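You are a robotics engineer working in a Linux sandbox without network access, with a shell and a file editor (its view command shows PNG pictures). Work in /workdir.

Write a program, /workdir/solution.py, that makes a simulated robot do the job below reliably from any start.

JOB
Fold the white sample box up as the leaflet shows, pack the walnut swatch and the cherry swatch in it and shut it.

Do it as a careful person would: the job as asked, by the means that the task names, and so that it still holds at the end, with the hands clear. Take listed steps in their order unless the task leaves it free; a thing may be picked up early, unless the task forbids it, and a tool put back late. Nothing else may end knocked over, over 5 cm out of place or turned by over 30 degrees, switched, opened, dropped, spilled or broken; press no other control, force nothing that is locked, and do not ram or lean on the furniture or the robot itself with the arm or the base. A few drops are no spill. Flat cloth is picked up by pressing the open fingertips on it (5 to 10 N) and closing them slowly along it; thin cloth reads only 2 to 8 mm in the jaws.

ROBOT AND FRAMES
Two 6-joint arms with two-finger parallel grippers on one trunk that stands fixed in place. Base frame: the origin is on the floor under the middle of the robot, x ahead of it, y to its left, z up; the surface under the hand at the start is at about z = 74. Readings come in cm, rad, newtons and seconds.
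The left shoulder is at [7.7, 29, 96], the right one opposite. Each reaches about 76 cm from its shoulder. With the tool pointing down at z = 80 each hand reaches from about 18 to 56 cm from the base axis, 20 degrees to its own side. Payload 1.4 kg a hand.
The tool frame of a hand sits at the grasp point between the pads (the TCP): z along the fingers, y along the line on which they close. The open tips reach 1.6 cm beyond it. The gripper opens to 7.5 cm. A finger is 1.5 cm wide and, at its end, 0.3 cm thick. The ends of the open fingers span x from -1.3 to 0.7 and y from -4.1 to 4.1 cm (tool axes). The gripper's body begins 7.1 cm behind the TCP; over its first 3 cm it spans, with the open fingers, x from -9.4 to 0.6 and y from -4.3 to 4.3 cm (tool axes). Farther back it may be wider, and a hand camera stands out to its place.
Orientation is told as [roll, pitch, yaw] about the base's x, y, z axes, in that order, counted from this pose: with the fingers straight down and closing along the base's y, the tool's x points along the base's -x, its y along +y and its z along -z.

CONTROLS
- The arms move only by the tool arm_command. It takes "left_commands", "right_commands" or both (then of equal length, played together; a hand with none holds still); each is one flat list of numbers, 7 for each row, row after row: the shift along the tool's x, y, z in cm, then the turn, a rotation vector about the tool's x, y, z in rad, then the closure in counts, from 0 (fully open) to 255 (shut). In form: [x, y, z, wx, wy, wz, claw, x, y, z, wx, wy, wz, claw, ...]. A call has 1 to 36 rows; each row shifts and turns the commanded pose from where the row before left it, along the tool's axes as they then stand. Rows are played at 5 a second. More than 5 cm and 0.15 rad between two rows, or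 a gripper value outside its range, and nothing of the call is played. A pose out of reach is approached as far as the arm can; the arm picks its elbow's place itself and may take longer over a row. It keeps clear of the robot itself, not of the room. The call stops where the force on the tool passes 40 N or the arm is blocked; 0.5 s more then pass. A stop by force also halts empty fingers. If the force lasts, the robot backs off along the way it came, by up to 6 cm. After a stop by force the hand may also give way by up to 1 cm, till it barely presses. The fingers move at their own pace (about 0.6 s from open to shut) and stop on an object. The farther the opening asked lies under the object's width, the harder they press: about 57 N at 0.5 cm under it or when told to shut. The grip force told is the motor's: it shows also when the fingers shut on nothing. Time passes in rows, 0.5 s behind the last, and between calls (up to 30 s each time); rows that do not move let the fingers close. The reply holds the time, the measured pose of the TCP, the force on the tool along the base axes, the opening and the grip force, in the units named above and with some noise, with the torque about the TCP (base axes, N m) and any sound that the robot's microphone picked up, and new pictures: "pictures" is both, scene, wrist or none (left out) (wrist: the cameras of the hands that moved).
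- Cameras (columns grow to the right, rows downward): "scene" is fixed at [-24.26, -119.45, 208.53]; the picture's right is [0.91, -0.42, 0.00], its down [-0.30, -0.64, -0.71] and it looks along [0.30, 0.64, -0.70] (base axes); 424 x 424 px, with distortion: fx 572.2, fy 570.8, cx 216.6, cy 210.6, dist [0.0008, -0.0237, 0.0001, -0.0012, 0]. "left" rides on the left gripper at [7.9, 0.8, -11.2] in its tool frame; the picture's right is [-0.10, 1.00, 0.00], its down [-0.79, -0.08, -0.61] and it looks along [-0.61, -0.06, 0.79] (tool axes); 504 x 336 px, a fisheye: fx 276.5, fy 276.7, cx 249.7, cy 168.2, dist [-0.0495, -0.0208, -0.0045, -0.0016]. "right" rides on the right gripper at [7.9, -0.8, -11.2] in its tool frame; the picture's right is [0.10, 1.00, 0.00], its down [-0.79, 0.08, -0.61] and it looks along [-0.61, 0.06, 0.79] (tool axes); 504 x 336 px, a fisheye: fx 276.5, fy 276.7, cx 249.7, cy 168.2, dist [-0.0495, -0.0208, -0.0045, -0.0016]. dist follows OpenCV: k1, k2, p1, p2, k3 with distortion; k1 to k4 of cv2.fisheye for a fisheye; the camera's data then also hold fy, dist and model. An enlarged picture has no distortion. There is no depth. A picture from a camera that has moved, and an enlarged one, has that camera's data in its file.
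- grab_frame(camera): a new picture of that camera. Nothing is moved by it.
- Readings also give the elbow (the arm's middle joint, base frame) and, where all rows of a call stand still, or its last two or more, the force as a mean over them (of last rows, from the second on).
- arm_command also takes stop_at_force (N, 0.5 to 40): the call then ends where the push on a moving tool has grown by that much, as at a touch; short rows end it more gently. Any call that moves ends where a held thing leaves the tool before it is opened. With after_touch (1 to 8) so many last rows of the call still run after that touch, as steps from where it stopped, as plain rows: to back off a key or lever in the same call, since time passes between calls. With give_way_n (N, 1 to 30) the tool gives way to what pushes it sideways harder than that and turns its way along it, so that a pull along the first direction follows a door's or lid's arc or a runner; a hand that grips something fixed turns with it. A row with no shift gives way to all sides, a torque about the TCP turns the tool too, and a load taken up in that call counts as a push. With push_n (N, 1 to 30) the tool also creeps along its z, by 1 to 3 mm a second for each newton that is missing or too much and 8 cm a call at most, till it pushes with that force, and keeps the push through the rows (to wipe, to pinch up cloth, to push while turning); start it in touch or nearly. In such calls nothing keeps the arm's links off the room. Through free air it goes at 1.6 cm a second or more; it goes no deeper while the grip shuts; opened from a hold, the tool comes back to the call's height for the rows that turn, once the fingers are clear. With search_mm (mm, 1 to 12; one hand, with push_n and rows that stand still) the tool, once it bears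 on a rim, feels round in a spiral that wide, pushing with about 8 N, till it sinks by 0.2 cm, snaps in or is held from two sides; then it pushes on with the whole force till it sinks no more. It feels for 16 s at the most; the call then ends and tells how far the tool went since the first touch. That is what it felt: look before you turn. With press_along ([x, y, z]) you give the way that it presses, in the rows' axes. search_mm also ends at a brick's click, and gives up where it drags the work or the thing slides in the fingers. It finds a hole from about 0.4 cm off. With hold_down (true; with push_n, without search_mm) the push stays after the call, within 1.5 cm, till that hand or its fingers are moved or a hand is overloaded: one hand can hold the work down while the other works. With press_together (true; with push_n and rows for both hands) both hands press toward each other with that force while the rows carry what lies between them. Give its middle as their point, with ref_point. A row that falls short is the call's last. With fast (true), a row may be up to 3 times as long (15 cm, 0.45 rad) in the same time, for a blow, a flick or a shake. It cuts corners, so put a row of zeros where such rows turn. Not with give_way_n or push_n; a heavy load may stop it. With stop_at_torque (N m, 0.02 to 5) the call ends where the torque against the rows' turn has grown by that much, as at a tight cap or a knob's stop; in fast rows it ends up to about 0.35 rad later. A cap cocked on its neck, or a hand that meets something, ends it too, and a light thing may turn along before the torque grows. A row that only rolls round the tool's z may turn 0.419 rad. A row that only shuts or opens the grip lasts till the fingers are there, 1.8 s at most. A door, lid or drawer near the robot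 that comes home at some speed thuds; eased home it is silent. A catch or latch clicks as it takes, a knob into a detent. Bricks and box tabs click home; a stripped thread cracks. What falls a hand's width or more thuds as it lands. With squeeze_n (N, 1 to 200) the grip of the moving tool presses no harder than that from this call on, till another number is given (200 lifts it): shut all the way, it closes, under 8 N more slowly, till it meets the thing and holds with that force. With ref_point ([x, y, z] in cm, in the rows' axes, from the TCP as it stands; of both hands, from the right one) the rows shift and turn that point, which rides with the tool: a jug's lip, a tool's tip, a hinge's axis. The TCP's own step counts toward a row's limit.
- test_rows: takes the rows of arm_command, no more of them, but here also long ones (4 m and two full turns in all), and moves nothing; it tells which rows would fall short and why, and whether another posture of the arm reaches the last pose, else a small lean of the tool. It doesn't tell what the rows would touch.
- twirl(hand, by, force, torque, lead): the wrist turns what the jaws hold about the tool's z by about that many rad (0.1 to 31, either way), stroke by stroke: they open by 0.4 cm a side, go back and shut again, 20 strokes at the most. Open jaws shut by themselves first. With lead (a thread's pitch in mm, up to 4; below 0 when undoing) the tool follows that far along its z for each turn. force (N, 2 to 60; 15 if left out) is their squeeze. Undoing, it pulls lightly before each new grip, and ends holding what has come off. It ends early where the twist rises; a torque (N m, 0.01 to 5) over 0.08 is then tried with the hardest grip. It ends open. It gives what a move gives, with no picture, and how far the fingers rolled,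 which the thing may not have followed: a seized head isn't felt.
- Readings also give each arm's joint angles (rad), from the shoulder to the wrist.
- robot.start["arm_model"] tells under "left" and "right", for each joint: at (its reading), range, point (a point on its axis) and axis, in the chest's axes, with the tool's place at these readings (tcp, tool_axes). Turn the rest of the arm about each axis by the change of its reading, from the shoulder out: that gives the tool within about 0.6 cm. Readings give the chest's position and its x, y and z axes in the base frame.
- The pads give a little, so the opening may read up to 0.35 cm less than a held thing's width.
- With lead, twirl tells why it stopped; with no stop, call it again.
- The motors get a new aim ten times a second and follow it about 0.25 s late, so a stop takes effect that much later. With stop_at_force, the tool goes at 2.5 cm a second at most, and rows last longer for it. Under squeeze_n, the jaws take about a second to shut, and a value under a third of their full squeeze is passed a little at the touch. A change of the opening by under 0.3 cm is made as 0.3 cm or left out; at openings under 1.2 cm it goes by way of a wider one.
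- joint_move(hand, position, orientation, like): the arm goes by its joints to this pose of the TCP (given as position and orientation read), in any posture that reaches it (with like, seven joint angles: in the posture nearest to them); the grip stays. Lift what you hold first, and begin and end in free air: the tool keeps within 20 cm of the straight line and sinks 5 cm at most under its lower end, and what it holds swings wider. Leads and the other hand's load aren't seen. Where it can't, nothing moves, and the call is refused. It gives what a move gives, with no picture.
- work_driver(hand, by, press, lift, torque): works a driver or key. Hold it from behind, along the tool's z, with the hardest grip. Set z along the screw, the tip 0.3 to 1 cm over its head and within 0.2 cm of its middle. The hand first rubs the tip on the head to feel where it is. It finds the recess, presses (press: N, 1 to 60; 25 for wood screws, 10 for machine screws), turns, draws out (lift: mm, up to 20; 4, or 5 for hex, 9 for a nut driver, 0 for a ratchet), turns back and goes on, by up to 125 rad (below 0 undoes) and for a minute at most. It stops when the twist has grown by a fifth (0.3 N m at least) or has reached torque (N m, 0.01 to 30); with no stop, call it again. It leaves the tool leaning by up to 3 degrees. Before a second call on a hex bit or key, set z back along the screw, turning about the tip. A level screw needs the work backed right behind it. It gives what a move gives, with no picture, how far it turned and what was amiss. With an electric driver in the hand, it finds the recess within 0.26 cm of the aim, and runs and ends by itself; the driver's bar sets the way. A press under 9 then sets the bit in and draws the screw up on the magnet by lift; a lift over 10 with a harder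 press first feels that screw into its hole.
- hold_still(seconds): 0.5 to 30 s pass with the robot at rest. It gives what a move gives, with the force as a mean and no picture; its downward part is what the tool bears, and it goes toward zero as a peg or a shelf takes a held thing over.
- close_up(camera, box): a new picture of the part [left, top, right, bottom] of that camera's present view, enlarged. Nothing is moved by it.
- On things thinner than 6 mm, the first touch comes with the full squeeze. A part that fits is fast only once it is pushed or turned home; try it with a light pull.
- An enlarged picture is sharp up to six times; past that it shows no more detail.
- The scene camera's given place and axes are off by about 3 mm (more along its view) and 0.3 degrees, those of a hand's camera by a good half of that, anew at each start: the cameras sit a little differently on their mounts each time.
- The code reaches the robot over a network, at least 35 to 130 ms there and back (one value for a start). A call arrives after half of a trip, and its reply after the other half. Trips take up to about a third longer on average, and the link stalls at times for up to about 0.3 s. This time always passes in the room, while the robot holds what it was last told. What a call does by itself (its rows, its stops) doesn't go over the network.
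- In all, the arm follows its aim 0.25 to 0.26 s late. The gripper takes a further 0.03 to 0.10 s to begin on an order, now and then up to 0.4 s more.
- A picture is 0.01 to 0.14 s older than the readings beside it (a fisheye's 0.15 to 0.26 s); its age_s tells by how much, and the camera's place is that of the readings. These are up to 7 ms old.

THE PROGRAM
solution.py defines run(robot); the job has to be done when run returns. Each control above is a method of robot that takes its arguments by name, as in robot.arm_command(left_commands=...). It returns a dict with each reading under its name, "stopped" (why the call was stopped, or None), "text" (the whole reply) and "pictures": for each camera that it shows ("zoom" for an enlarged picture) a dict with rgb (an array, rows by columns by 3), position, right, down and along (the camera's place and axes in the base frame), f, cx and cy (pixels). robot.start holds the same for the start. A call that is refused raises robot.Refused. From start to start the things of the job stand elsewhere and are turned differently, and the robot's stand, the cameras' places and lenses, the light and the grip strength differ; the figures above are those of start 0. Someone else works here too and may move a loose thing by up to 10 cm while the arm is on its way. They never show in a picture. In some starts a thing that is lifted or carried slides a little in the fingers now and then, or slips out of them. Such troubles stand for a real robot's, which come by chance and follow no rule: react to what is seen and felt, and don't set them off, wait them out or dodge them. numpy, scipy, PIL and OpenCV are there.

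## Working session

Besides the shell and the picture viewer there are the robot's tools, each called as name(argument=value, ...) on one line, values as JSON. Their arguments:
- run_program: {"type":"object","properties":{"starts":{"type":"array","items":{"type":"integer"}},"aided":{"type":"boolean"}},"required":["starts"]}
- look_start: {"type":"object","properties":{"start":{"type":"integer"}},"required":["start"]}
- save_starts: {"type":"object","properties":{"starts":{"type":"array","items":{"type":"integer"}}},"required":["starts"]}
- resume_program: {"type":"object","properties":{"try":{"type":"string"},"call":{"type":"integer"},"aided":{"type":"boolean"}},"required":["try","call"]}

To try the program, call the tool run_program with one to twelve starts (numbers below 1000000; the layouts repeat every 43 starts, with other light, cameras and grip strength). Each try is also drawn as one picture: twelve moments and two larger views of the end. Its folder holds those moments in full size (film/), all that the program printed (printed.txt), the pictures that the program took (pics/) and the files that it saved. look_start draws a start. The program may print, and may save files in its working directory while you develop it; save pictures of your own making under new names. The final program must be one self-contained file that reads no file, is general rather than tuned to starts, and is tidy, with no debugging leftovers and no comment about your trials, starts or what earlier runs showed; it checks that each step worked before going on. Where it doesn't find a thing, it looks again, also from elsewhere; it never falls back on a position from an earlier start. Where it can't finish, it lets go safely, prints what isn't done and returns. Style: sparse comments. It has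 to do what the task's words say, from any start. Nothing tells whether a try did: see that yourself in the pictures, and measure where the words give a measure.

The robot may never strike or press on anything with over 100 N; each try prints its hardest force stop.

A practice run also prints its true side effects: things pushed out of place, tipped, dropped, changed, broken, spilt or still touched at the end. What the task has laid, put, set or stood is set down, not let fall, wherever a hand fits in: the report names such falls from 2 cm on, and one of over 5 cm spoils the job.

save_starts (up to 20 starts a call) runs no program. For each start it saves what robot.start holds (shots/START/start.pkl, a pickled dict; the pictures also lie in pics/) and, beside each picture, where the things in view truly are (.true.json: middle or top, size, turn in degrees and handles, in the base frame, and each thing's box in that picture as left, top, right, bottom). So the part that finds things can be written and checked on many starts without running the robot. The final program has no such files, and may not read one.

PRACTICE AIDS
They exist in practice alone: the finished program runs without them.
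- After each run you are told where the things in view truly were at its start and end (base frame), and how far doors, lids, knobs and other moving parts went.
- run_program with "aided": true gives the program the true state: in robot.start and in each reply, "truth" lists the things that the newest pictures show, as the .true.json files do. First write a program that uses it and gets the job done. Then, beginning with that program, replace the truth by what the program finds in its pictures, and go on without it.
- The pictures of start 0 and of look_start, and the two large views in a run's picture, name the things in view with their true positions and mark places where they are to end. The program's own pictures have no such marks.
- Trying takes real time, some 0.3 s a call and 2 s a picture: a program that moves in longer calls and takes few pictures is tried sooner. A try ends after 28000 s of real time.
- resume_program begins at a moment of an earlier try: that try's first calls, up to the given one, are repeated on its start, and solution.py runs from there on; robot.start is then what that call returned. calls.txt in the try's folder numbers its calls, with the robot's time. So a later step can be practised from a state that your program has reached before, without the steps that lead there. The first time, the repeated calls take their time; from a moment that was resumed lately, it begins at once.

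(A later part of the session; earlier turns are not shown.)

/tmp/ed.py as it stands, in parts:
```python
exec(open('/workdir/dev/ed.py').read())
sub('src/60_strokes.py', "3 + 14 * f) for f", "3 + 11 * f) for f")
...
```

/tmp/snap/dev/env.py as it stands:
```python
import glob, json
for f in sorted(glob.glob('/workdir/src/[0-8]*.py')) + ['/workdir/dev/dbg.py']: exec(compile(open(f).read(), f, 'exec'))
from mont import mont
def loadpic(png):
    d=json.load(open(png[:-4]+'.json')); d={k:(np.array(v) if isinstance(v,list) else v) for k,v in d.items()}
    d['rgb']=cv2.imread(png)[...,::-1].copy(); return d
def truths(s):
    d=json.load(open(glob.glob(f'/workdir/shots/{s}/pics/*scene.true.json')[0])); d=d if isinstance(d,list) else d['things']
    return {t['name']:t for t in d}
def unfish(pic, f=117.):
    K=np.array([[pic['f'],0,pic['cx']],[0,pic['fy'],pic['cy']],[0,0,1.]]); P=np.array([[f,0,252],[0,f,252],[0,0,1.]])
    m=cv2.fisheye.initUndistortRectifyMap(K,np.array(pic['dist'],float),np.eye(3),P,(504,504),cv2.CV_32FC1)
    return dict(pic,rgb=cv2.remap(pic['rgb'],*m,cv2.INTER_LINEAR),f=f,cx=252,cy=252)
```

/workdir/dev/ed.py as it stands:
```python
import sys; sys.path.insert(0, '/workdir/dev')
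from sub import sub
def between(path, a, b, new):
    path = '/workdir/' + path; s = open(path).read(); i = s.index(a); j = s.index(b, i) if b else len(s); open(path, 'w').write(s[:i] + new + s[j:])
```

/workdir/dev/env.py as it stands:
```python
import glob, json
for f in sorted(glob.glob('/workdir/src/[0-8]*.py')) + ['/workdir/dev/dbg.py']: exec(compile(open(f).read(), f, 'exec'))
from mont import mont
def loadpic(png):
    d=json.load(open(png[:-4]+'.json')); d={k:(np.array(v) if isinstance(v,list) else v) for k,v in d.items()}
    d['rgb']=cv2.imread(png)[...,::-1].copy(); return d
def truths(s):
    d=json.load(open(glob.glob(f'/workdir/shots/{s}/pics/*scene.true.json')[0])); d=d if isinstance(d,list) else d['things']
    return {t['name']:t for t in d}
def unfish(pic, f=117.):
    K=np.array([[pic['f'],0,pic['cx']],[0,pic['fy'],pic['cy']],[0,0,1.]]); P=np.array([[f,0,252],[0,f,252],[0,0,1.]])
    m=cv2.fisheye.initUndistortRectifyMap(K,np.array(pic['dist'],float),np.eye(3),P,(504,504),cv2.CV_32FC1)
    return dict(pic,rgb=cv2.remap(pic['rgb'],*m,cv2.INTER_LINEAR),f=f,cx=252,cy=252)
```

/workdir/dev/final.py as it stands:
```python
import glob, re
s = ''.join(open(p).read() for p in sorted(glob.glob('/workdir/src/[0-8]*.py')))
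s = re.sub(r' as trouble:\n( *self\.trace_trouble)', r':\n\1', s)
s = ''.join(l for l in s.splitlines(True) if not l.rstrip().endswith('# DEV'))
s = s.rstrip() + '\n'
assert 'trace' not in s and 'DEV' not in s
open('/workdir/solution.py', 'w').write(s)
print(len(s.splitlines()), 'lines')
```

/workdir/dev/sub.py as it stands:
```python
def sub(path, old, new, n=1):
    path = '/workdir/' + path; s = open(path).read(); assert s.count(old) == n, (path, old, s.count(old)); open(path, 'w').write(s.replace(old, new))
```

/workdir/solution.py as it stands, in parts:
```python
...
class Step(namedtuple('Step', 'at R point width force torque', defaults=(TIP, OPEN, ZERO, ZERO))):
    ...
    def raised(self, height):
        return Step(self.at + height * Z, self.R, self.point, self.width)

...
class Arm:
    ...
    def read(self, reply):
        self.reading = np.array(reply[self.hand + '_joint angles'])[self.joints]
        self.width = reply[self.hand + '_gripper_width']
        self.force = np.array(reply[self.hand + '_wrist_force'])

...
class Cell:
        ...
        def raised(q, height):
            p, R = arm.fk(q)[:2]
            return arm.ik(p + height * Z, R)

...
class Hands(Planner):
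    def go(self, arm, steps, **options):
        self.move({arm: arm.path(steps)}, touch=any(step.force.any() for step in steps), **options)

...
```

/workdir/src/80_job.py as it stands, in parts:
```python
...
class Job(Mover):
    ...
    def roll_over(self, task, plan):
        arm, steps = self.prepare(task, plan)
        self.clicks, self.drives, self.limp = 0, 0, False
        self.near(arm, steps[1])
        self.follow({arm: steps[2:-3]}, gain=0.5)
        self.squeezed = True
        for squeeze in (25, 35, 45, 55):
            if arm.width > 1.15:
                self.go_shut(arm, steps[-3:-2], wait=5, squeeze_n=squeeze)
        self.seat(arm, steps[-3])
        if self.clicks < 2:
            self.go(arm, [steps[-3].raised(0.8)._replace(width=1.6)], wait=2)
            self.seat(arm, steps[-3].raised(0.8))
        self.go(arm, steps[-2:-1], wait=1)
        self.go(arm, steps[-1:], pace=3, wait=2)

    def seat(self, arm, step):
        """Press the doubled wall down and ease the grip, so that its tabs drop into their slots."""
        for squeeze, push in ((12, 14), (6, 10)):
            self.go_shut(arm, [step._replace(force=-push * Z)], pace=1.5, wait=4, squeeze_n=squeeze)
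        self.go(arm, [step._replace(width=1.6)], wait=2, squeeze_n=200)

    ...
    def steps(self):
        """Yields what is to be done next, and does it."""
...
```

```bash
cd /workdir && export OMP_NUM_THREADS=1 OPENBLAS_NUM_THREADS=1 && cat dev/dry.py | head -30; grep -n -A48 "def move(self" src/*.py | cut -d- -f3- | cut -c1-150; ls runs/086_start141/pics | wc -l; cat runs/086_start141/printed.txt | head
```

```text
# kinematic dry run with perfect sight:  python3 - START... < dev/dry.py   (logs in /tmp/dry/START/log.txt)
exec(open('dev/env.py').read())
FRICTION = 0 * FRICTION; GEO = pickle.load(open('dev/geo.pkl', 'rb'))
class Fake:
    class Refused(Exception): pass
    def __init__(s, n):
        s.start = pickle.load(open(f'/workdir/shots/{n}/start.pkl', 'rb')); s.arms = {h: Arm(s.start, h) for h in HANDS}
        s.rep = dict(s.start); s.pose = {h: a.aim_pose for h, a in s.arms.items()}; s.q = {h: a.aim for h, a in s.arms.items()}; s.floor = {h: 0 for h in HANDS}
    def arm_command(s, **k):
        s.rep = dict(s.rep, stopped=None, text='')
        for h, a in s.arms.items():
            rows = np.reshape(k.get(h + '_commands', []), (-1, 7)); p, R = s.pose[h]
            assert len(rows) <= 36
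            if len(rows) and 'squeeze_n' in k: s.floor[h] = 4.65 * (k['squeeze_n'] == 30)
            for r in rows:
                assert norm(r[:3]) <= 5 and norm(r[3:6]) <= 0.15 and 0 <= r[6] <= 255, r
                p, R = p + R @ r[:3], R @ rv(r[3:6]); s.q[h] = a.ik(p, R)
                if a.margin(s.q[h]) < -0.002: s.rep['text'] = 'LIMIT %s %s' % (h, s.q[h].round(2))
                s.rep[h + '_gripper_width'] = max(s.floor[h], 7.5 * (1 - r[6] / 255))
            s.pose[h] = p, R; j = np.zeros(7); j[a.joints] = s.q[h]
            s.rep[h + '_joint angles'] = j; s.rep[h + '_position'] = p; s.rep[h + '_orientation'] = Rotation.from_matrix(R @ down()).as_euler('xyz')
        s.rep['time_s'] += 0.5 + 0.2 * max(len(v) for key, v in k.items() if 'commands' in key) / 7
        s.rep['text'] = s.rep['text'] or 'time_s'
        return s.rep
    def joint_move(s, **k): return s.rep
class Dry(Dev):
    verbose = 0; dump = True
    def route(c, arm, goal, width, k):
        t = time.time(); p = Dev.route(c, arm, goal, width, k)
        if p is None or time.time() - t > 2: log('   ROUTE', p and len(p), '%.1f s' % (time.time() - t))
src/40_cell.py:86:    def move(self, paths, **options):
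        if not self.play(paths, **options):
            raise Trouble('an arm was stopped')

    def resume(self, arm):
        """After a stop the commanded pose is not known exactly; a joint move in free air sets it anew."""
        p, R = arm.aim_pose
        if arm.adrift or norm(p - read_pose(self.reply, arm.hand)[0]) > 3:
            angles = Rotation.from_matrix(R @ down()).as_euler('xyz')
            with suppress(self.robot.Refused):
                self.take(self.robot.joint_move(hand=arm.hand, position=p.tolist(), orientation=angles.tolist(),
                                                like=list(self.reply[arm.hand + '_joint angles'])))
                arm.adrift = False

    def grip(self, arm, width, wait=2, **options):
        self.move({arm: [(arm.aim + arm.offset, width)]}, wait=wait, **options)

    def room(self, arm, q, width=None, other=None):
        """Clearance of an arm from the robot itself and from the things that stay where they are."""
        balls = arm.balls(q, width)
        gaps = [own_gap(balls), *(block_gap(balls, *block) for block in self.things.values())]
        return np.min(gaps + ([] if other is None else [ball_gap(balls, other)]), 0) - 0.5

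    def other_balls(self, arm):
        other = self.other(arm)
        return np.vstack([other.balls(other.q), other.balls(other.aim + other.offset)])

    def route(self, arm, goal, width, caution):
        """A path in joint space whose clearance grows away from its ends by caution cm a rad, or None."""
        shapes, other, start = self.shapes(), self.other_balls(arm), arm.aim + arm.offset

        def gap(q):
            balls = np.vstack([arm.balls(q, w) for w in {round(arm.width), round(width)}])
            return min(self.room(arm, q, max(width, arm.width), other) + 1, *(shape.gap(balls) for shape in shapes),
                       (balls[:, 2] - balls[:, 3]).min() - self.table)

        ends = [(q, gap(q) - 0.2, min(arm.margin(q) - 0.001, 0.05)) for q in (start, goal)]

        def slack(q):
            if arm.margin(q) < min(m for _, _, m in ends):
                return -1
            return gap(q) - min(2.0, *(g + caution * norm(q - end) for end, g, _ in ends))

        def free(a, b):
            length, gone = norm((b - a) * [55, 55, 45, 28, 24, 12]) + 1e-6, 0
            while gone < length:
                s = slack(a + (b - a) * gone / length)
                if s < 0:
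                    return False
286
Not done from folding the box on: the front wall would not stay folded.
```

```bash
cd /workdir && export OMP_NUM_THREADS=1 OPENBLAS_NUM_THREADS=1 && python3 - <<'E'
exec(open('/workdir/dev/ed.py').read())
sub('src/80_job.py', """        self.seat(arm, steps[-3])
        if self.clicks < 2:
            self.go(arm, [steps[-3].raised(0.8)._replace(width=1.6)], wait=2)
            self.seat(arm, steps[-3].raised(0.8))
        self.go(arm, steps[-2:-1], wait=1)
""", """        step = steps[-3]
        self.seat(arm, step)
        if self.clicks < 2:
            step = step.raised(1.3)
            self.go(arm, [step._replace(width=1.6)], wait=2)
            self.seat(arm, step)
        self.go(arm, [step._replace(width=steps[-2].width)], wait=1)
""")
E
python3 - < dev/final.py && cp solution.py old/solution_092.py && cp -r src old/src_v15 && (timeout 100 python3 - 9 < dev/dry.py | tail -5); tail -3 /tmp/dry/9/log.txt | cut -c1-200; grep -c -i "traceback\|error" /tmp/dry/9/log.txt
```

```text
2309 lines
      2 hands -> [ 40.85 -14.32  13.52]
#370 = t=540  None | est (40.9 -14.3 14)tuck=53
#370 PINCH_UP far wing: left ('far wing', 24.5, 1, -14) merit 1.43 help None
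0
```

run_program(starts=[150,151,152,153,154,155,156,157,158,159,160,161])

```text
start 150: the program ran to its end; ended at 1423 s after 822 calls; force stops 0; side effects: none; picture: runs/092_start150/film.png
truly, at the start (base frame, cm): white sample box middle [29.7, 14.4, 74.1], turned 2.0 degrees; walnut swatch middle [32.4, -13.8, 74.8], turned -158.0 degrees; white sample box inside top [29.7, 14.6, 74.3], turned 2.0 degrees; cherry swatch middle [37.9, -30.8, 74.8], turned -14.0 degrees; white sample box front wall middle [30.1, 3.9, 74.1], turned to -0.0 degrees (shut 90.0, open 0.0); white sample box wall top middle [30.2, 1.2, 74.1], turned to -0.0 degrees (shut 90.0, open 0.0); white sample box right side middle [41.8, 14.8, 74.1], turned to 0.0 degrees (shut 90.0, open 0.0); white sample box inner wall middle [30.3, -1.4, 74.1], turned to 0.0 degrees (shut 90.0, open 0.0); white sample box right front ear middle [42.1, 4.1, 74.1], turned to -0.0 degrees (shut 90.0, open 0.0); white sample box back wall middle [29.4, 24.9, 74.1], turned to -0.0 degrees (shut 90.0, open 0.0); white sample box left side middle [17.7, 14.0, 74.1], turned to 0.0 degrees (shut 90.0, open 0.0); white sample box left front ear middle [18.1, 3.3, 74.1], turned to -0.0 degrees (shut 90.0, open 0.0); white sample box right back ear middle [41.4, 25.3, 74.1], turned to 0.0 degrees (shut 90.0, open 0.0); white sample box left back ear middle [17.4, 24.5, 74.1], turned to 0.0 degrees (shut 90.0, open 0.0); white sample box lid middle [29.1, 34.9, 74.1], turned to 0.0 degrees (shut 90.0, open 0.0); white sample box right lid wing middle [40.1, 35.6, 74.1], turned to 0.0 degrees (shut 90.0, open 0.0)
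truly, at the end (base frame, cm): white sample box middle [41.1, -13.5, 74.1], turned 0.0 degrees; walnut swatch middle [44.6, -12.5, 75.1], turned -89.0 degrees; white sample box inside top [41.1, -13.3, 74.3], turned 0.0 degrees; cherry swatch middle [36.7, -13.2, 75.1], turned -90.0 degrees; white sample box left front ear middle [34.4, -21.4, 76.5], turned to 89.6 degrees (shut 90.0, open 0.0); white sample box wall top middle [41.1, -21.4, 78.8], turned to 91.9 degrees (shut 90.0, open 0.0); white sample box front wall middle [41.1, -21.7, 76.5], turned to 89.4 degrees (shut 90.0, open 0.0); white sample box inner wall middle [41.1, -21.0, 76.5], turned to 87.3 degrees (shut 90.0, open 0.0); white sample box lid flap middle [41.1, -20.5, 76.3], turned to 84.6 degrees (shut 90.0, open 0.0); white sample box left side middle [31.5, -13.5, 76.5], turned to 90.0 degrees (shut 90.0, open 0.0); white sample box right front ear middle [47.8, -21.3, 76.5], turned to 89.6 degrees (shut 90.0, open 0.0); white sample box left lid wing middle [31.9, -13.0, 76.7], turned to 89.3 degrees (shut 90.0, open 0.0); white sample box lid middle [41.1, -12.8, 78.5], turned to 95.0 degrees (shut 90.0, open 0.0); white sample box left back ear middle [34.1, -5.7, 76.5], turned to 89.4 degrees (shut 90.0, open 0.0); white sample box right lid wing middle [50.2, -13.0, 76.7], turned to 92.1 degrees (shut 90.0, open 0.0); white sample box right side middle [50.8, -13.5, 76.5], turned to 89.8 degrees (shut 90.0, open 0.0)
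truly, parts that move: white sample box front wall turns from 90 (shut) to 0 (open) degrees: -0 at the start, -0.5 to 90.9 on the way, 89.4 at the end; white sample box wall top turns from 90 (shut) to 0 (open) degrees: -0 at the start, -1.4 to 97.6 on the way, 91.9 at the end; white sample box right side turns from 90 (shut) to 0 (open) degrees: 0 at the start, 0 to 154.6 on the way, 89.8 at the end; white sample box inner wall turns from 90 (shut) to 0 (open) degrees: 0 at the start, -0.1 to 110.3 on the way, 87.3 at the end; white sample box right front ear turns from 90 (shut) to 0 (open) degrees: -0 at the start, -58.7 to 172 on the way, 89.6 at the end; white sample box back wall turns from 90 (shut) to 0 (open) degrees: -0 at the start, -1.5 to 90.5 on the way, 87.5 at the end; white sample box left side turns from 90 (shut) to 0 (open) degrees: 0 at the start, 0 to 154.6 on the way, 90 at the end; white sample box left front ear turns from 90 (shut) to 0 (open) degrees: -0 at the start, -49.5 to 172 on the way, 89.6 at the end

start 151: the program ran to its end; ended at 1263 s after 781 calls; force stops 0; side effects: none; picture: runs/092_start151/film.png
truly, at the start (base frame, cm): white sample box middle [36.8, -1.0, 74.1], turned 18.0 degrees; walnut swatch middle [23.0, -27.2, 74.8], turned 59.0 degrees; white sample box inside top [36.8, -0.8, 74.3], turned 18.0 degrees; cherry swatch middle [48.7, -23.7, 74.8], turned -160.0 degrees; white sample box lid flap middle [27.6, 27.6, 74.1], turned to 0.0 degrees (shut 90.0, open 0.0); white sample box left front ear middle [28.7, -14.9, 74.1], turned to -0.0 degrees (shut 90.0, open 0.0); white sample box inner wall middle [41.7, -16.1, 74.1], turned to 0.0 degrees (shut 90.0, open 0.0);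 white sample box wall top middle [40.9, -13.6, 74.1], turned to -0.0 degrees (shut 90.0, open 0.0); white sample box right lid wing middle [40.9, 22.2, 74.1], turned to 0.0 degrees (shut 90.0, open 0.0); white sample box lid middle [30.5, 18.5, 74.1], turned to 0.0 degrees (shut 90.0, open 0.0); white sample box front wall middle [40.0, -11.0, 74.1], turned to -0.0 degrees (shut 90.0, open 0.0); white sample box left side middle [25.4, -4.7, 74.1], turned to 0.0 degrees (shut 90.0, open 0.0); white sample box left lid wing middle [19.9, 15.5, 74.1], turned to 0.0 degrees (shut 90.0, open 0.0); white sample box right front ear middle [51.5, -7.6, 74.1], turned to -0.0 degrees (shut 90.0, open 0.0); white sample box right back ear middle [45.0, 12.6, 74.1], turned to 0.0 degrees (shut 90.0, open 0.0); white sample box back wall middle [33.6, 9.0, 74.1], turned to -0.0 degrees (shut 90.0, open 0.0)
truly, at the end (base frame, cm): white sample box middle [42.6, -6.5, 74.1], turned 17.0 degrees; walnut swatch middle [46.0, -5.1, 75.1], turned -73.0 degrees; white sample box inside top [42.6, -6.3, 74.3], turned 17.0 degrees; cherry swatch middle [38.4, -7.3, 75.1], turned 107.0 degrees; white sample box left front ear middle [38.5, -15.9, 76.5], turned to 89.6 degrees (shut 90.0, open 0.0); white sample box wall top middle [44.9, -14.0, 78.9], turned to 85.6 degrees (shut 90.0, open 0.0); white sample box front wall middle [45.0, -14.3, 76.5], turned to 89.4 degrees (shut 90.0, open 0.0); white sample box inner wall middle [44.8, -13.6, 76.6], turned to 93.5 degrees (shut 90.0, open 0.0); white sample box left side middle [33.4, -9.2, 76.5], turned to 89.7 degrees (shut 90.0, open 0.0); white sample box lid flap middle [44.7, -13.2, 76.3], turned to 84.7 degrees (shut 90.0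, open 0.0); white sample box left lid wing middle [33.7, -8.7, 76.7], turned to 89.4 degrees (shut 90.0, open 0.0); white sample box right front ear middle [51.4, -12.0, 76.5], turned to 89.6 degrees (shut 90.0, open 0.0); white sample box lid middle [42.4, -5.8, 78.5], turned to 94.9 degrees (shut 90.0, open 0.0); white sample box left back ear middle [33.7, -1.0, 76.5], turned to 89.4 degrees (shut 90.0, open 0.0); white sample box back wall middle [40.3, 1.5, 76.5], turned to 87.5 degrees (shut 90.0, open 0.0)
truly, parts that move: white sample box lid flap turns from 90 (shut) to 0 (open) degrees: 0 at the start, 0 to 118.9 on the way, 84.7 at the end; white sample box left front ear turns from 90 (shut) to 0 (open) degrees: -0 at the start, -50.5 to 172 on the way, 89.6 at the end; white sample box inner wall turns from 90 (shut) to 0 (open) degrees: 0 at the start, 0 to 109.5 on the way, 93.5 at the end; white sample box wall top turns from 90 (shut) to 0 (open) degrees: -0 at the start, -0.2 to 97.6 on the way, 85.6 at the end; white sample box right lid wing turns from 90 (shut) to 0 (open) degrees: 0 at the start, 0 to 172 on the way, 91.5 at the end; white sample box lid turns from 90 (shut) to 0 (open) degrees: 0 at the start, -2 to 94.9 on the way, 94.9 at the end; white sample box front wall turns from 90 (shut) to 0 (open) degrees: -0 at the start, -0.3 to 91.1 on the way, 89.4 at the end; white sample box left side turns from 90 (shut) to 0 (open) degrees: 0 at the start, 0 to 154.9 on the way, 89.7 at the end

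start 152: the program ran to its end; ended at 1309 s after 788 calls; force stops 0; side effects: none; picture: runs/092_start152/film.png
truly, at the start (base frame, cm): white sample box middle [37.5, 17.0, 74.1], turned -4.0 degrees; walnut swatch middle [37.0, -12.4, 74.8], turned -171.0 degrees; white sample box inside top [37.5, 17.2, 74.3], turned -4.0 degrees; cherry swatch middle [52.6, -22.3, 74.8], turned -125.0 degrees; white sample box inner wall middle [36.4, 1.2, 74.1], turned to 0.0 degrees (shut 90.0, open 0.0); white sample box wall top middle [36.6, 3.9, 74.1], turned to -0.0 degrees (shut 90.0, open 0.0); white sample box front wall middle [36.8, 6.5, 74.1], turned to -0.0 degrees (shut 90.0, open 0.0); white sample box left front ear middle [24.8, 7.2, 74.1], turned to -0.0 degrees (shut 90.0, open 0.0); white sample box left side middle [25.5, 17.9, 74.1], turned to 0.0 degrees (shut 90.0, open 0.0); white sample box right front ear middle [48.7, 5.5, 74.1], turned to -0.0 degrees (shut 90.0, open 0.0); white sample box left back ear middle [26.3, 28.3, 74.1], turned to 0.0 degrees (shut 90.0, open 0.0); white sample box back wall middle [38.2, 27.5, 74.1], turned to -0.0 degrees (shut 90.0, open 0.0); white sample box right side middle [49.5, 16.2, 74.1], turned to 0.0 degrees (shut 90.0, open 0.0); white sample box left lid wing middle [28.0, 38.6, 74.1], turned to 0.0 degrees (shut 90.0, open 0.0); white sample box right back ear middle [50.2, 26.7, 74.1], turned to 0.0 degrees (shut 90.0, open 0.0); white sample box lid middle [38.9, 37.5, 74.1], turned to 0.0 degrees (shut 90.0, open 0.0)
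truly, at the end (base frame, cm): white sample box middle [40.8, -8.0, 74.1], turned 12.0 degrees; walnut swatch middle [36.4, -8.1, 75.1], turned -78.0 degrees; white sample box inside top [40.8, -7.8, 74.3], turned 12.0 degrees; cherry swatch middle [43.7, -7.3, 75.1], turned 103.0 degrees; white sample box left front ear middle [35.8, -17.0, 76.5], turned to 89.6 degrees (shut 90.0, open 0.0); white sample box wall top middle [42.4, -15.7, 78.9], turned to 89.3 degrees (shut 90.0, open 0.0); white sample box front wall middle [42.5, -16.0, 76.5], turned to 89.4 degrees (shut 90.0, open 0.0); white sample box inner wall middle [42.3, -15.3, 76.5], turned to 89.9 degrees (shut 90.0, open 0.0); white sample box lid flap middle [42.2, -14.9, 76.4], turned to 85.1 degrees (shut 90.0, open 0.0); white sample box left side middle [31.4, -9.9, 76.5], turned to 90.3 degrees (shut 90.0, open 0.0); white sample box left lid wing middle [31.8, -9.4, 76.8], turned to 94.0 degrees (shut 90.0, open 0.0); white sample box right front ear middle [48.9, -14.3, 76.4], turned to 89.6 degrees (shut 90.0, open 0.0); white sample box lid middle [40.7, -7.3, 78.6], turned to 94.5 degrees (shut 90.0, open 0.0); white sample box left back ear middle [32.4, -1.7, 76.5], turned to 89.4 degrees (shut 90.0, open 0.0); white sample box right lid wing middle [49.7, -5.7, 76.8], turned to 90.4 degrees (shut 90.0, open 0.0); white sample box right side middle [50.2, -6.1, 76.5], turned to 91.1 degrees (shut 90.0, open 0.0)
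truly, parts that move: white sample box inner wall turns from 90 (shut) to 0 (open) degrees: 0 at the start, 0 to 109.5 on the way, 89.9 at the end; white sample box wall top turns from 90 (shut) to 0 (open) degrees: -0 at the start, -0.5 to 98.4 on the way, 89.3 at the end; white sample box front wall turns from 90 (shut) to 0 (open) degrees: -0 at the start, -0.2 to 91.3 on the way, 89.4 at the end; white sample box left front ear turns from 90 (shut) to 0 (open) degrees: -0 at the start, -56.7 to 172 on the way, 89.6 at the end; white sample box left side turns from 90 (shut) to 0 (open) degrees: 0 at the start, 0 to 154 on the way, 90.3 at the end; white sample box right front ear turns from 90 (shut) to 0 (open) degrees: -0 at the start, -78.9 to 172 on the way, 89.6 at the end; white sample box left back ear turns from 90 (shut) to 0 (open) degrees: 0 at the start, -46.9 to 172 on the way, 89.4 at the end; white sample box back wall turns from 90 (shut) to 0 (open) degrees: -0 at the start, -1.5 to 90.5 on the way, 87.4 at the end

start 153: the program ran to its end; ended at 1161 s after 713 calls; force stops 1, the hardest at 40 N; side effects: none; picture: runs/092_start153/film.png
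truly, at the start (base frame, cm): white sample box middle [47.5, 10.1, 74.1], turned 7.0 degrees; walnut swatch middle [35.2, -13.5, 74.8], turned 155.0 degrees; white sample box inside top [47.5, 10.3, 74.3], turned 7.0 degrees; cherry swatch middle [48.3, -21.7, 74.8], turned -46.0 degrees; white sample box lid flap middle [44.0, 40.0, 74.1], turned to 0.0 degrees (shut 90.0, open 0.0); white sample box left lid wing middle [34.2, 29.5, 74.1], turned to 0.0 degrees (shut 90.0, open 0.0); white sample box lid middle [45.2, 30.5, 74.1], turned to 0.0 degrees (shut 90.0, open 0.0); white sample box right lid wing middle [56.0, 32.1, 74.1], turned to 0.0 degrees (shut 90.0, open 0.0); white sample box left back ear middle [34.4, 19.1, 74.1], turned to 0.0 degrees (shut 90.0, open 0.0); white sample box back wall middle [46.3, 20.6, 74.1], turned to -0.0 degrees (shut 90.0, open 0.0); white sample box right back ear middle [58.2, 21.9, 74.1], turned to 0.0 degrees (shut 90.0, open 0.0)
truly, at the end (base frame, cm): white sample box middle [44.3, -10.9, 74.1], turned 2.0 degrees; walnut swatch middle [47.8, -9.7, 75.1], turned -86.0 degrees; white sample box inside top [44.3, -10.7, 74.3], turned 2.0 degrees; cherry swatch middle [39.9, -10.2, 75.1], turned -86.0 degrees; white sample box left front ear middle [37.9, -19.0, 76.5], turned to 89.6 degrees (shut 90.0, open 0.0); white sample box wall top middle [44.6, -18.7, 78.8], turned to 94.1 degrees (shut 90.0, open 0.0); white sample box front wall middle [44.6, -19.1, 76.5], turned to 89.4 degrees (shut 90.0, open 0.0); white sample box inner wall middle [44.6, -18.4, 76.5], turned to 85.5 degrees (shut 90.0, open 0.0); white sample box lid flap middle [44.6, -17.9, 76.3], turned to 84.1 degrees (shut 90.0, open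 0.0); white sample box left side middle [34.7, -11.2, 76.5], turned to 89.9 degrees (shut 90.0, open 0.0); white sample box left lid wing middle [35.1, -10.8, 76.7], turned to 89.4 degrees (shut 90.0, open 0.0); white sample box right front ear middle [51.3, -18.5, 76.5], turned to 89.6 degrees (shut 90.0, open 0.0); white sample box lid middle [44.3, -10.2, 78.5], turned to 95.0 degrees (shut 90.0, open 0.0); white sample box left back ear middle [37.0, -3.3, 76.5], turned to 89.4 degrees (shut 90.0, open 0.0); white sample box right lid wing middle [53.4, -10.1, 76.7], turned to 93.2 degrees (shut 90.0, open 0.0); white sample box right side middle [54.0, -10.6, 76.5], turned to 89.9 degrees (shut 90.0, open 0.0)
truly, parts that move: white sample box lid flap turns from 90 (shut) to 0 (open) degrees: 0 at the start, 0 to 112.5 on the way, 84.1 at the end; white sample box left lid wing turns from 90 (shut) to 0 (open) degrees: 0 at the start, 0 to 172 on the way, 89.4 at the end; white sample box lid turns from 90 (shut) to 0 (open) degrees: 0 at the start, -1.1 to 95 on the way, 95 at the end; white sample box right lid wing turns from 90 (shut) to 0 (open) degrees: 0 at the start, 0 to 172 on the way, 93.2 at the end; white sample box left back ear turns from 90 (shut) to 0 (open) degrees: 0 at the start, -78.9 to 172 on the way, 89.4 at the end; white sample box back wall turns from 90 (shut) to 0 (open) degrees: -0 at the start, -1.6 to 90.5 on the way, 87.5 at the end; white sample box right back ear turns from 90 (shut) to 0 (open) degrees: 0 at the start, -78.9 to 172 on the way, 89.4 at the end; white sample box left side turns from 90 (shut) to 0 (open) degrees: 0 at the start, 0 to 161.4 on the way, 89.9 at the end

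start 154: the program ran to its end; ended at 1351 s after 821 calls; force stops 1, the hardest at 40 N; side effects: none; picture: runs/092_start154/film.png
truly, at the start (base frame, cm): white sample box middle [24.9, 4.5, 74.1], turned 5.0 degrees; walnut swatch middle [36.2, -29.2, 74.8], turned -106.0 degrees; white sample box inside top [24.9, 4.6, 74.3], turned 5.0 degrees; cherry swatch middle [43.8, -12.2, 74.8], turned -179.0 degrees; white sample box front wall middle [25.9, -6.0, 74.1], turned to -0.0 degrees (shut 90.0, open 0.0); white sample box right side middle [36.9, 5.6, 74.1], turned to 0.0 degrees (shut 90.0, open 0.0); white sample box wall top middle [26.1, -8.7, 74.1], turned to -0.0 degrees (shut 90.0, open 0.0); white sample box back wall middle [24.0, 15.0, 74.1], turned to -0.0 degrees (shut 90.0, open 0.0); white sample box right front ear middle [37.9, -5.1, 74.1], turned to -0.0 degrees (shut 90.0, open 0.0); white sample box left side middle [13.0, 3.4, 74.1], turned to 0.0 degrees (shut 90.0, open 0.0); white sample box inner wall middle [26.4, -11.3, 74.1], turned to 0.0 degrees (shut 90.0, open 0.0); white sample box left front ear middle [14.0, -7.3, 74.1], turned to -0.0 degrees (shut 90.0, open 0.0); white sample box right back ear middle [35.9, 16.0, 74.1], turned to 0.0 degrees (shut 90.0, open 0.0); white sample box lid middle [23.1, 24.9, 74.1], turned to 0.0 degrees (shut 90.0, open 0.0); white sample box right lid wing middle [34.0, 26.2, 74.1], turned to 0.0 degrees (shut 90.0, open 0.0); white sample box lid flap middle [22.2, 34.4, 74.1], turned to 0.0 degrees (shut 90.0, open 0.0)
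truly, at the end (base frame, cm): white sample box middle [43.9, -7.8, 74.1], turned 9.0 degrees; walnut swatch middle [47.3, -6.2, 75.1], turned 101.0 degrees; white sample box inside top [43.9, -7.6, 74.3], turned 9.0 degrees; cherry swatch middle [39.4, -7.8, 75.1], turned 101.0 degrees; white sample box left front ear middle [38.5, -16.6, 76.5], turned to 89.6 degrees (shut 90.0, open 0.0); white sample box wall top middle [45.1, -15.5, 78.9], turned to 82.2 degrees (shut 90.0, open 0.0); white sample box front wall middle [45.2, -15.8, 76.5], turned to 89.4 degrees (shut 90.0, open 0.0); white sample box inner wall middle [45.0, -15.1, 76.6], turned to 96.9 degrees (shut 90.0, open 0.0); white sample box lid flap middle [45.0, -14.7, 76.3], turned to 84.8 degrees (shut 90.0, open 0.0); white sample box left side middle [34.4, -9.3, 76.5], turned to 90.2 degrees (shut 90.0, open 0.0); white sample box left lid wing middle [34.7, -8.7, 76.7], turned to 89.9 degrees (shut 90.0, open 0.0); white sample box right front ear middle [51.8, -14.5, 76.5], turned to 89.6 degrees (shut 90.0, open 0.0); white sample box lid middle [43.8, -7.1, 78.5], turned to 94.9 degrees (shut 90.0, open 0.0); white sample box left back ear middle [35.8, -1.1, 76.5], turned to 89.7 degrees (shut 90.0, open 0.0); leaflet middle [65.7, 16.8, 87.3], turned -98.0 degrees
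truly, parts that move: white sample box front wall turns from 90 (shut) to 0 (open) degrees: -0 at the start, -0.3 to 91.3 on the way, 89.4 at the end; white sample box right side turns from 90 (shut) to 0 (open) degrees: 0 at the start, 0 to 161.3 on the way, 89.9 at the end; white sample box wall top turns from 90 (shut) to 0 (open) degrees: -0 at the start, -0.1 to 97.9 on the way, 82.2 at the end; white sample box back wall turns from 90 (shut) to 0 (open) degrees: -0 at the start, -2.2 to 90.6 on the way, 87.5 at the end; white sample box right front ear turns from 90 (shut) to 0 (open) degrees: -0 at the start, -78.9 to 168.6 on the way, 89.6 at the end; white sample box left side turns from 90 (shut) to 0 (open) degrees: 0 at the start, 0 to 155.2 on the way, 90.2 at the end; white sample box inner wall turns from 90 (shut) to 0 (open) degrees: 0 at the start, 0 to 108.9 on the way, 96.9 at the end; white sample box left front ear turns from 90 (shut) to 0 (open) degrees: -0 at the start, -50.6 to 172 on the way, 89.6 at the end

start 155: the program ran to its end; ended at 1304 s after 790 calls; force stops 0; side effects: none; picture: runs/092_start155/film.png
truly, at the start (base frame, cm): white sample box middle [35.9, 7.6, 74.1], turned -29.0 degrees; walnut swatch middle [28.5, -21.7, 74.8], turned -48.0 degrees; white sample box inside top [36.0, 7.8, 74.3], turned -29.0 degrees; cherry swatch middle [54.3, -19.6, 74.8], turned -127.0 degrees; white sample box left side middle [25.3, 13.4, 74.1], turned to 0.0 degrees (shut 90.0, open 0.0); white sample box back wall middle [41.0, 16.9, 74.1], turned to -0.0 degrees (shut 90.0, open 0.0); white sample box front wall middle [30.8, -1.6, 74.1], turned to -0.0 degrees (shut 90.0, open 0.0); white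 sample box left back ear middle [30.4, 22.6, 74.1], turned to 0.0 degrees (shut 90.0, open 0.0); white sample box left front ear middle [20.2, 4.0, 74.1], turned to -0.0 degrees (shut 90.0, open 0.0); white sample box wall top middle [29.5, -3.9, 74.1], turned to -0.0 degrees (shut 90.0, open 0.0); white sample box inner wall middle [28.2, -6.2, 74.1], turned to 0.0 degrees (shut 90.0, open 0.0); white sample box right side middle [46.4, 1.8, 74.1], turned to 0.0 degrees (shut 90.0, open 0.0); white sample box right front ear middle [41.2, -7.6, 74.1], turned to -0.0 degrees (shut 90.0, open 0.0); white sample box right back ear middle [51.4, 11.0, 74.1], turned to 0.0 degrees (shut 90.0, open 0.0); white sample box lid middle [45.8, 25.6, 74.1], turned to 0.0 degrees (shut 90.0, open 0.0); white sample box left lid wing middle [36.3, 31.2, 74.1], turned to 0.0 degrees (shut 90.0, open 0.0)
truly, at the end (base frame, cm): white sample box middle [41.7, -6.5, 74.1], turned 3.0 degrees; walnut swatch middle [45.4, -5.1, 75.1], turned 93.0 degrees; white sample box inside top [41.7, -6.4, 74.3], turned 3.0 degrees; cherry swatch middle [37.5, -5.8, 75.1], turned -85.0 degrees; white sample box left front ear middle [35.4, -14.7, 76.5], turned to 89.6 degrees (shut 90.0, open 0.0); white sample box wall top middle [42.1, -14.4, 78.9], turned to 86.6 degrees (shut 90.0, open 0.0); white sample box front wall middle [42.1, -14.7, 76.5], turned to 89.4 degrees (shut 90.0, open 0.0); white sample box inner wall middle [42.1, -14.0, 76.6], turned to 92.5 degrees (shut 90.0, open 0.0); white sample box lid flap middle [42.1, -13.5, 76.3], turned to 84.9 degrees (shut 90.0, open 0.0); white sample box right front ear middle [48.8, -14.0, 76.5], turned to 89.6 degrees (shut 90.0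, open 0.0); white sample box left side middle [32.1, -7.0, 76.5], turned to 89.8 degrees (shut 90.0, open 0.0); white sample box left lid wing middle [32.5, -6.5, 76.7], turned to 89.6 degrees (shut 90.0, open 0.0); white sample box lid middle [41.7, -5.8, 78.6], turned to 94.7 degrees (shut 90.0, open 0.0); white sample box right side middle [51.4, -6.1, 76.5], turned to 89.7 degrees (shut 90.0, open 0.0); white sample box right lid wing middle [50.8, -5.6, 76.7], turned to 91.7 degrees (shut 90.0, open 0.0); white sample box left back ear middle [34.3, 1.0, 76.5], turned to 89.4 degrees (shut 90.0, open 0.0)
truly, parts that move: white sample box left side turns from 90 (shut) to 0 (open) degrees: 0 at the start, 0 to 157.1 on the way, 89.8 at the end; white sample box back wall turns from 90 (shut) to 0 (open) degrees: -0 at the start, -1.6 to 90.5 on the way, 87.4 at the end; white sample box front wall turns from 90 (shut) to 0 (open) degrees: -0 at the start, -0.5 to 90.9 on the way, 89.4 at the end; white sample box left back ear turns from 90 (shut) to 0 (open) degrees: 0 at the start, -57.4 to 172 on the way, 89.4 at the end; white sample box left front ear turns from 90 (shut) to 0 (open) degrees: -0 at the start, -66.5 to 172 on the way, 89.6 at the end; white sample box wall top turns from 90 (shut) to 0 (open) degrees: -0 at the start, -1.1 to 97.5 on the way, 86.6 at the end; white sample box inner wall turns from 90 (shut) to 0 (open) degrees: 0 at the start, 0 to 109.7 on the way, 92.5 at the end; white sample box right side turns from 90 (shut) to 0 (open) degrees: 0 at the start, 0 to 161.1 on the way, 89.7 at the end

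start 156: the program ran to its end; ended at 1367 s after 795 calls; force stops 0; side effects: none; picture: runs/092_start156/film.png
truly, at the start (base frame, cm): white sample box middle [29.7, 16.5, 74.1], turned 10.0 degrees; walnut swatch middle [22.4, -9.9, 74.8], turned -105.0 degrees; white sample box inside top [29.6, 16.7, 74.3], turned 10.0 degrees; cherry swatch middle [45.6, -15.8, 74.8], turned 173.0 degrees; white sample box back wall middle [27.8, 26.9, 74.1], turned to -0.0 degrees (shut 90.0, open 0.0); white sample box front wall middle [31.6, 6.2, 74.1], turned to -0.0 degrees (shut 90.0, open 0.0); white sample box left side middle [17.8, 14.4, 74.1], turned to 0.0 degrees (shut 90.0, open 0.0); white sample box right side middle [41.5, 18.7, 74.1], turned to 0.0 degrees (shut 90.0, open 0.0); white sample box wall top middle [32.1, 3.5, 74.1], turned to -0.0 degrees (shut 90.0, open 0.0); white sample box left back ear middle [16.0, 24.7, 74.1], turned to 0.0 degrees (shut 90.0, open 0.0); white sample box left front ear middle [19.8, 3.8, 74.1], turned to -0.0 degrees (shut 90.0, open 0.0); white sample box right back ear middle [39.6, 29.0, 74.1], turned to 0.0 degrees (shut 90.0, open 0.0); white sample box inner wall middle [32.5, 0.9, 74.1], turned to 0.0 degrees (shut 90.0, open 0.0); white sample box right front ear middle [43.4, 8.1, 74.1], turned to -0.0 degrees (shut 90.0, open 0.0); white sample box lid middle [25.9, 36.7, 74.1], turned to 0.0 degrees (shut 90.0, open 0.0); white sample box left lid wing middle [15.1, 35.0, 74.1], turned to 0.0 degrees (shut 90.0, open 0.0)
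truly, at the end (base frame, cm): white sample box middle [43.2, -6.6, 74.1], turned 16.0 degrees; walnut swatch middle [46.6, -4.7, 75.1], turned -74.0 degrees; white sample box inside top [43.1, -6.5, 74.3], turned 16.0 degrees; cherry swatch middle [38.9, -6.8, 75.1], turned -72.0 degrees; white sample box left front ear middle [38.9, -16.0, 76.5], turned to 89.6 degrees (shut 90.0, open 0.0); white sample box wall top middle [45.4, -14.2, 78.8], turned to 94.4 degrees (shut 90.0, open 0.0); leaflet middle [62.8, 34.8, 87.3], turned -84.0 degrees; white sample box front wall middle [45.5, -14.5, 76.5], turned to 89.4 degrees (shut 90.0, open 0.0); white sample box left side middle [33.9, -9.3, 76.5], turned to 90.2 degrees (shut 90.0, open 0.0); white sample box inner wall middle [45.3, -13.8, 76.5], turned to 84.7 degrees (shut 90.0, open 0.0); white sample box lid flap middle [45.1, -13.4, 76.3], turned to 84.8 degrees (shut 90.0, open 0.0); white sample box left lid wing middle [34.2, -8.7, 76.7], turned to 89.6 degrees (shut 90.0, open 0.0); white sample box right front ear middle [51.8, -12.3, 76.5], turned to 89.6 degrees (shut 90.0, open 0.0); white sample box lid middle [43.0, -6.0, 78.5], turned to 94.8 degrees (shut 90.0, open 0.0); white sample box left back ear middle [34.3, -1.0, 76.5], turned to 89.4 degrees (shut 90.0, open 0.0); white sample box back wall middle [40.9, 1.3, 76.5], turned to 87.5 degrees (shut 90.0, open 0.0)
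truly, parts that move: white sample box back wall turns from 90 (shut) to 0 (open) degrees: -0 at the start, -1.7 to 90.5 on the way, 87.5 at the end; white sample box front wall turns from 90 (shut) to 0 (open) degrees: -0 at the start, -0.4 to 90.9 on the way, 89.4 at the end; white sample box left side turns from 90 (shut) to 0 (open) degrees: 0 at the start, 0 to 161.5 on the way, 90.2 at the end; white sample box right side turns from 90 (shut) to 0 (open) degrees: 0 at the start, 0 to 155.1 on the way, 90.4 at the end; white sample box wall top turns from 90 (shut) to 0 (open) degrees: -0 at the start, -1 to 98.3 on the way, 94.4 at the end; white sample box left back ear turns from 90 (shut) to 0 (open) degrees: 0 at the start, -78.9 to 172 on the way, 89.4 at the end; white sample box left front ear turns from 90 (shut) to 0 (open) degrees: -0 at the start, -78.6 to 172 on the way, 89.6 at the end; white sample box right back ear turns from 90 (shut) to 0 (open) degrees: 0 at the start, -52.3 to 172 on the way, 89.4 at the end

start 157: the program ran to its end; ended at 1423 s after 849 calls; force stops 1, the hardest at 40 N; side effects: none; picture: runs/092_start157/film.png
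truly, at the start (base frame, cm): white sample box middle [38.7, 23.4, 74.1], turned -4.0 degrees; walnut swatch middle [33.5, -9.3, 74.8], turned 2.0 degrees; white sample box inside top [38.7, 23.6, 74.3], turned -4.0 degrees; cherry swatch middle [51.7, -3.8, 74.8], turned -17.0 degrees; white sample box left side middle [26.7, 24.2, 74.1], turned to 0.0 degrees (shut 90.0, open 0.0); white sample box left front ear middle [26.0, 13.5, 74.1], turned to -0.0 degrees (shut 90.0, open 0.0); white sample box left back ear middle [27.4, 34.7, 74.1], turned to 0.0 degrees (shut 90.0, open 0.0); white sample box front wall middle [38.0, 12.9, 74.1], turned to -0.0 degrees (shut 90.0, open 0.0); white sample box back wall middle [39.4, 33.9, 74.1], turned to -0.0 degrees (shut 90.0, open 0.0); white sample box wall top middle [37.8, 10.2, 74.1], turned to -0.0 degrees (shut 90.0, open 0.0); white sample box inner wall middle [37.6, 7.6, 74.1], turned to 0.0 degrees (shut 90.0, open 0.0); white sample box right side middle [50.7, 22.6, 74.1], turned to 0.0 degrees (shut 90.0, open 0.0); white sample box right front ear middle [50.0, 11.9, 74.1], turned to -0.0 degrees (shut 90.0, open 0.0); white sample box left lid wing middle [29.1, 44.9, 74.1], turned to 0.0 degrees (shut 90.0, open 0.0); white sample box right back ear middle [51.4, 33.0, 74.1], turned to 0.0 degrees (shut 90.0, open 0.0); white sample box lid middle [40.1, 43.9, 74.1], turned to 0.0 degrees (shut 90.0, open 0.0)
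truly, at the end (base frame, cm): white sample box middle [43.8, -7.3, 74.1], turned 16.0 degrees; walnut swatch middle [46.3, -5.4, 75.1], turned 106.0 degrees; white sample box inside top [43.7, -7.1, 74.3], turned 16.0 degrees; cherry swatch middle [39.2, -8.2, 75.1], turned -73.0 degrees; white sample box left front ear middle [39.5, -16.7, 76.5], turned to 89.6 degrees (shut 90.0, open 0.0); white sample box wall top middle [46.0, -14.8, 78.8], turned to 93.1 degrees (shut 90.0, open 0.0); white sample box front wall middle [46.1, -15.1, 76.5], turned to 89.4 degrees (shut 90.0, open 0.0); white sample box left side middle [34.5, -10.0, 76.5], turned to 89.7 degrees (shut 90.0, open 0.0); white sample box inner wall middle [45.9, -14.4, 76.5], turned to 86.1 degrees (shut 90.0, open 0.0); white sample box lid flap middle [45.8, -14.0, 76.3], turned to 84.7 degrees (shut 90.0, open 0.0); white sample box left lid wing middle [34.8, -9.4, 76.7], turned to 89.6 degrees (shut 90.0, open 0.0); leaflet middle [63.6, 23.7, 87.3], turned -91.0 degrees; white sample box right front ear middle [52.5, -12.9, 76.5], turned to 89.6 degrees (shut 90.0, open 0.0); white sample box lid middle [43.6, -6.6, 78.5], turned to 95.0 degrees (shut 90.0, open 0.0); white sample box left back ear middle [34.8, -1.7, 76.5], turned to 89.4 degrees (shut 90.0, open 0.0)
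truly, parts that move: white sample box left side turns from 90 (shut) to 0 (open) degrees: 0 at the start, 0 to 154.7 on the way, 89.7 at the end; white sample box left front ear turns from 90 (shut) to 0 (open) degrees: -0 at the start, -50.1 to 172 on the way, 89.6 at the end; white sample box left back ear turns from 90 (shut) to 0 (open) degrees: 0 at the start, -58.6 to 172 on the way, 89.4 at the end; white sample box front wall turns from 90 (shut) to 0 (open) degrees: -0 at the start, -0.3 to 91.1 on the way, 89.4 at the end; white sample box back wall turns from 90 (shut) to 0 (open) degrees: -0 at the start, -1.4 to 90.5 on the way, 87.5 at the end; white sample box wall top turns from 90 (shut) to 0 (open) degrees: -0 at the start, -0.7 to 97.5 on the way, 93.1 at the end; white sample box inner wall turns from 90 (shut) to 0 (open) degrees: 0 at the start, -0.1 to 109.4 on the way, 86.1 at the end; white sample box right side turns from 90 (shut) to 0 (open) degrees: 0 at the start, 0 to 160.9 on the way, 89.7 at the end

start 158: the program ran to its end; ended at 1259 s after 758 calls; force stops 1, the hardest at 40 N; side effects: none; picture: runs/092_start158/film.png
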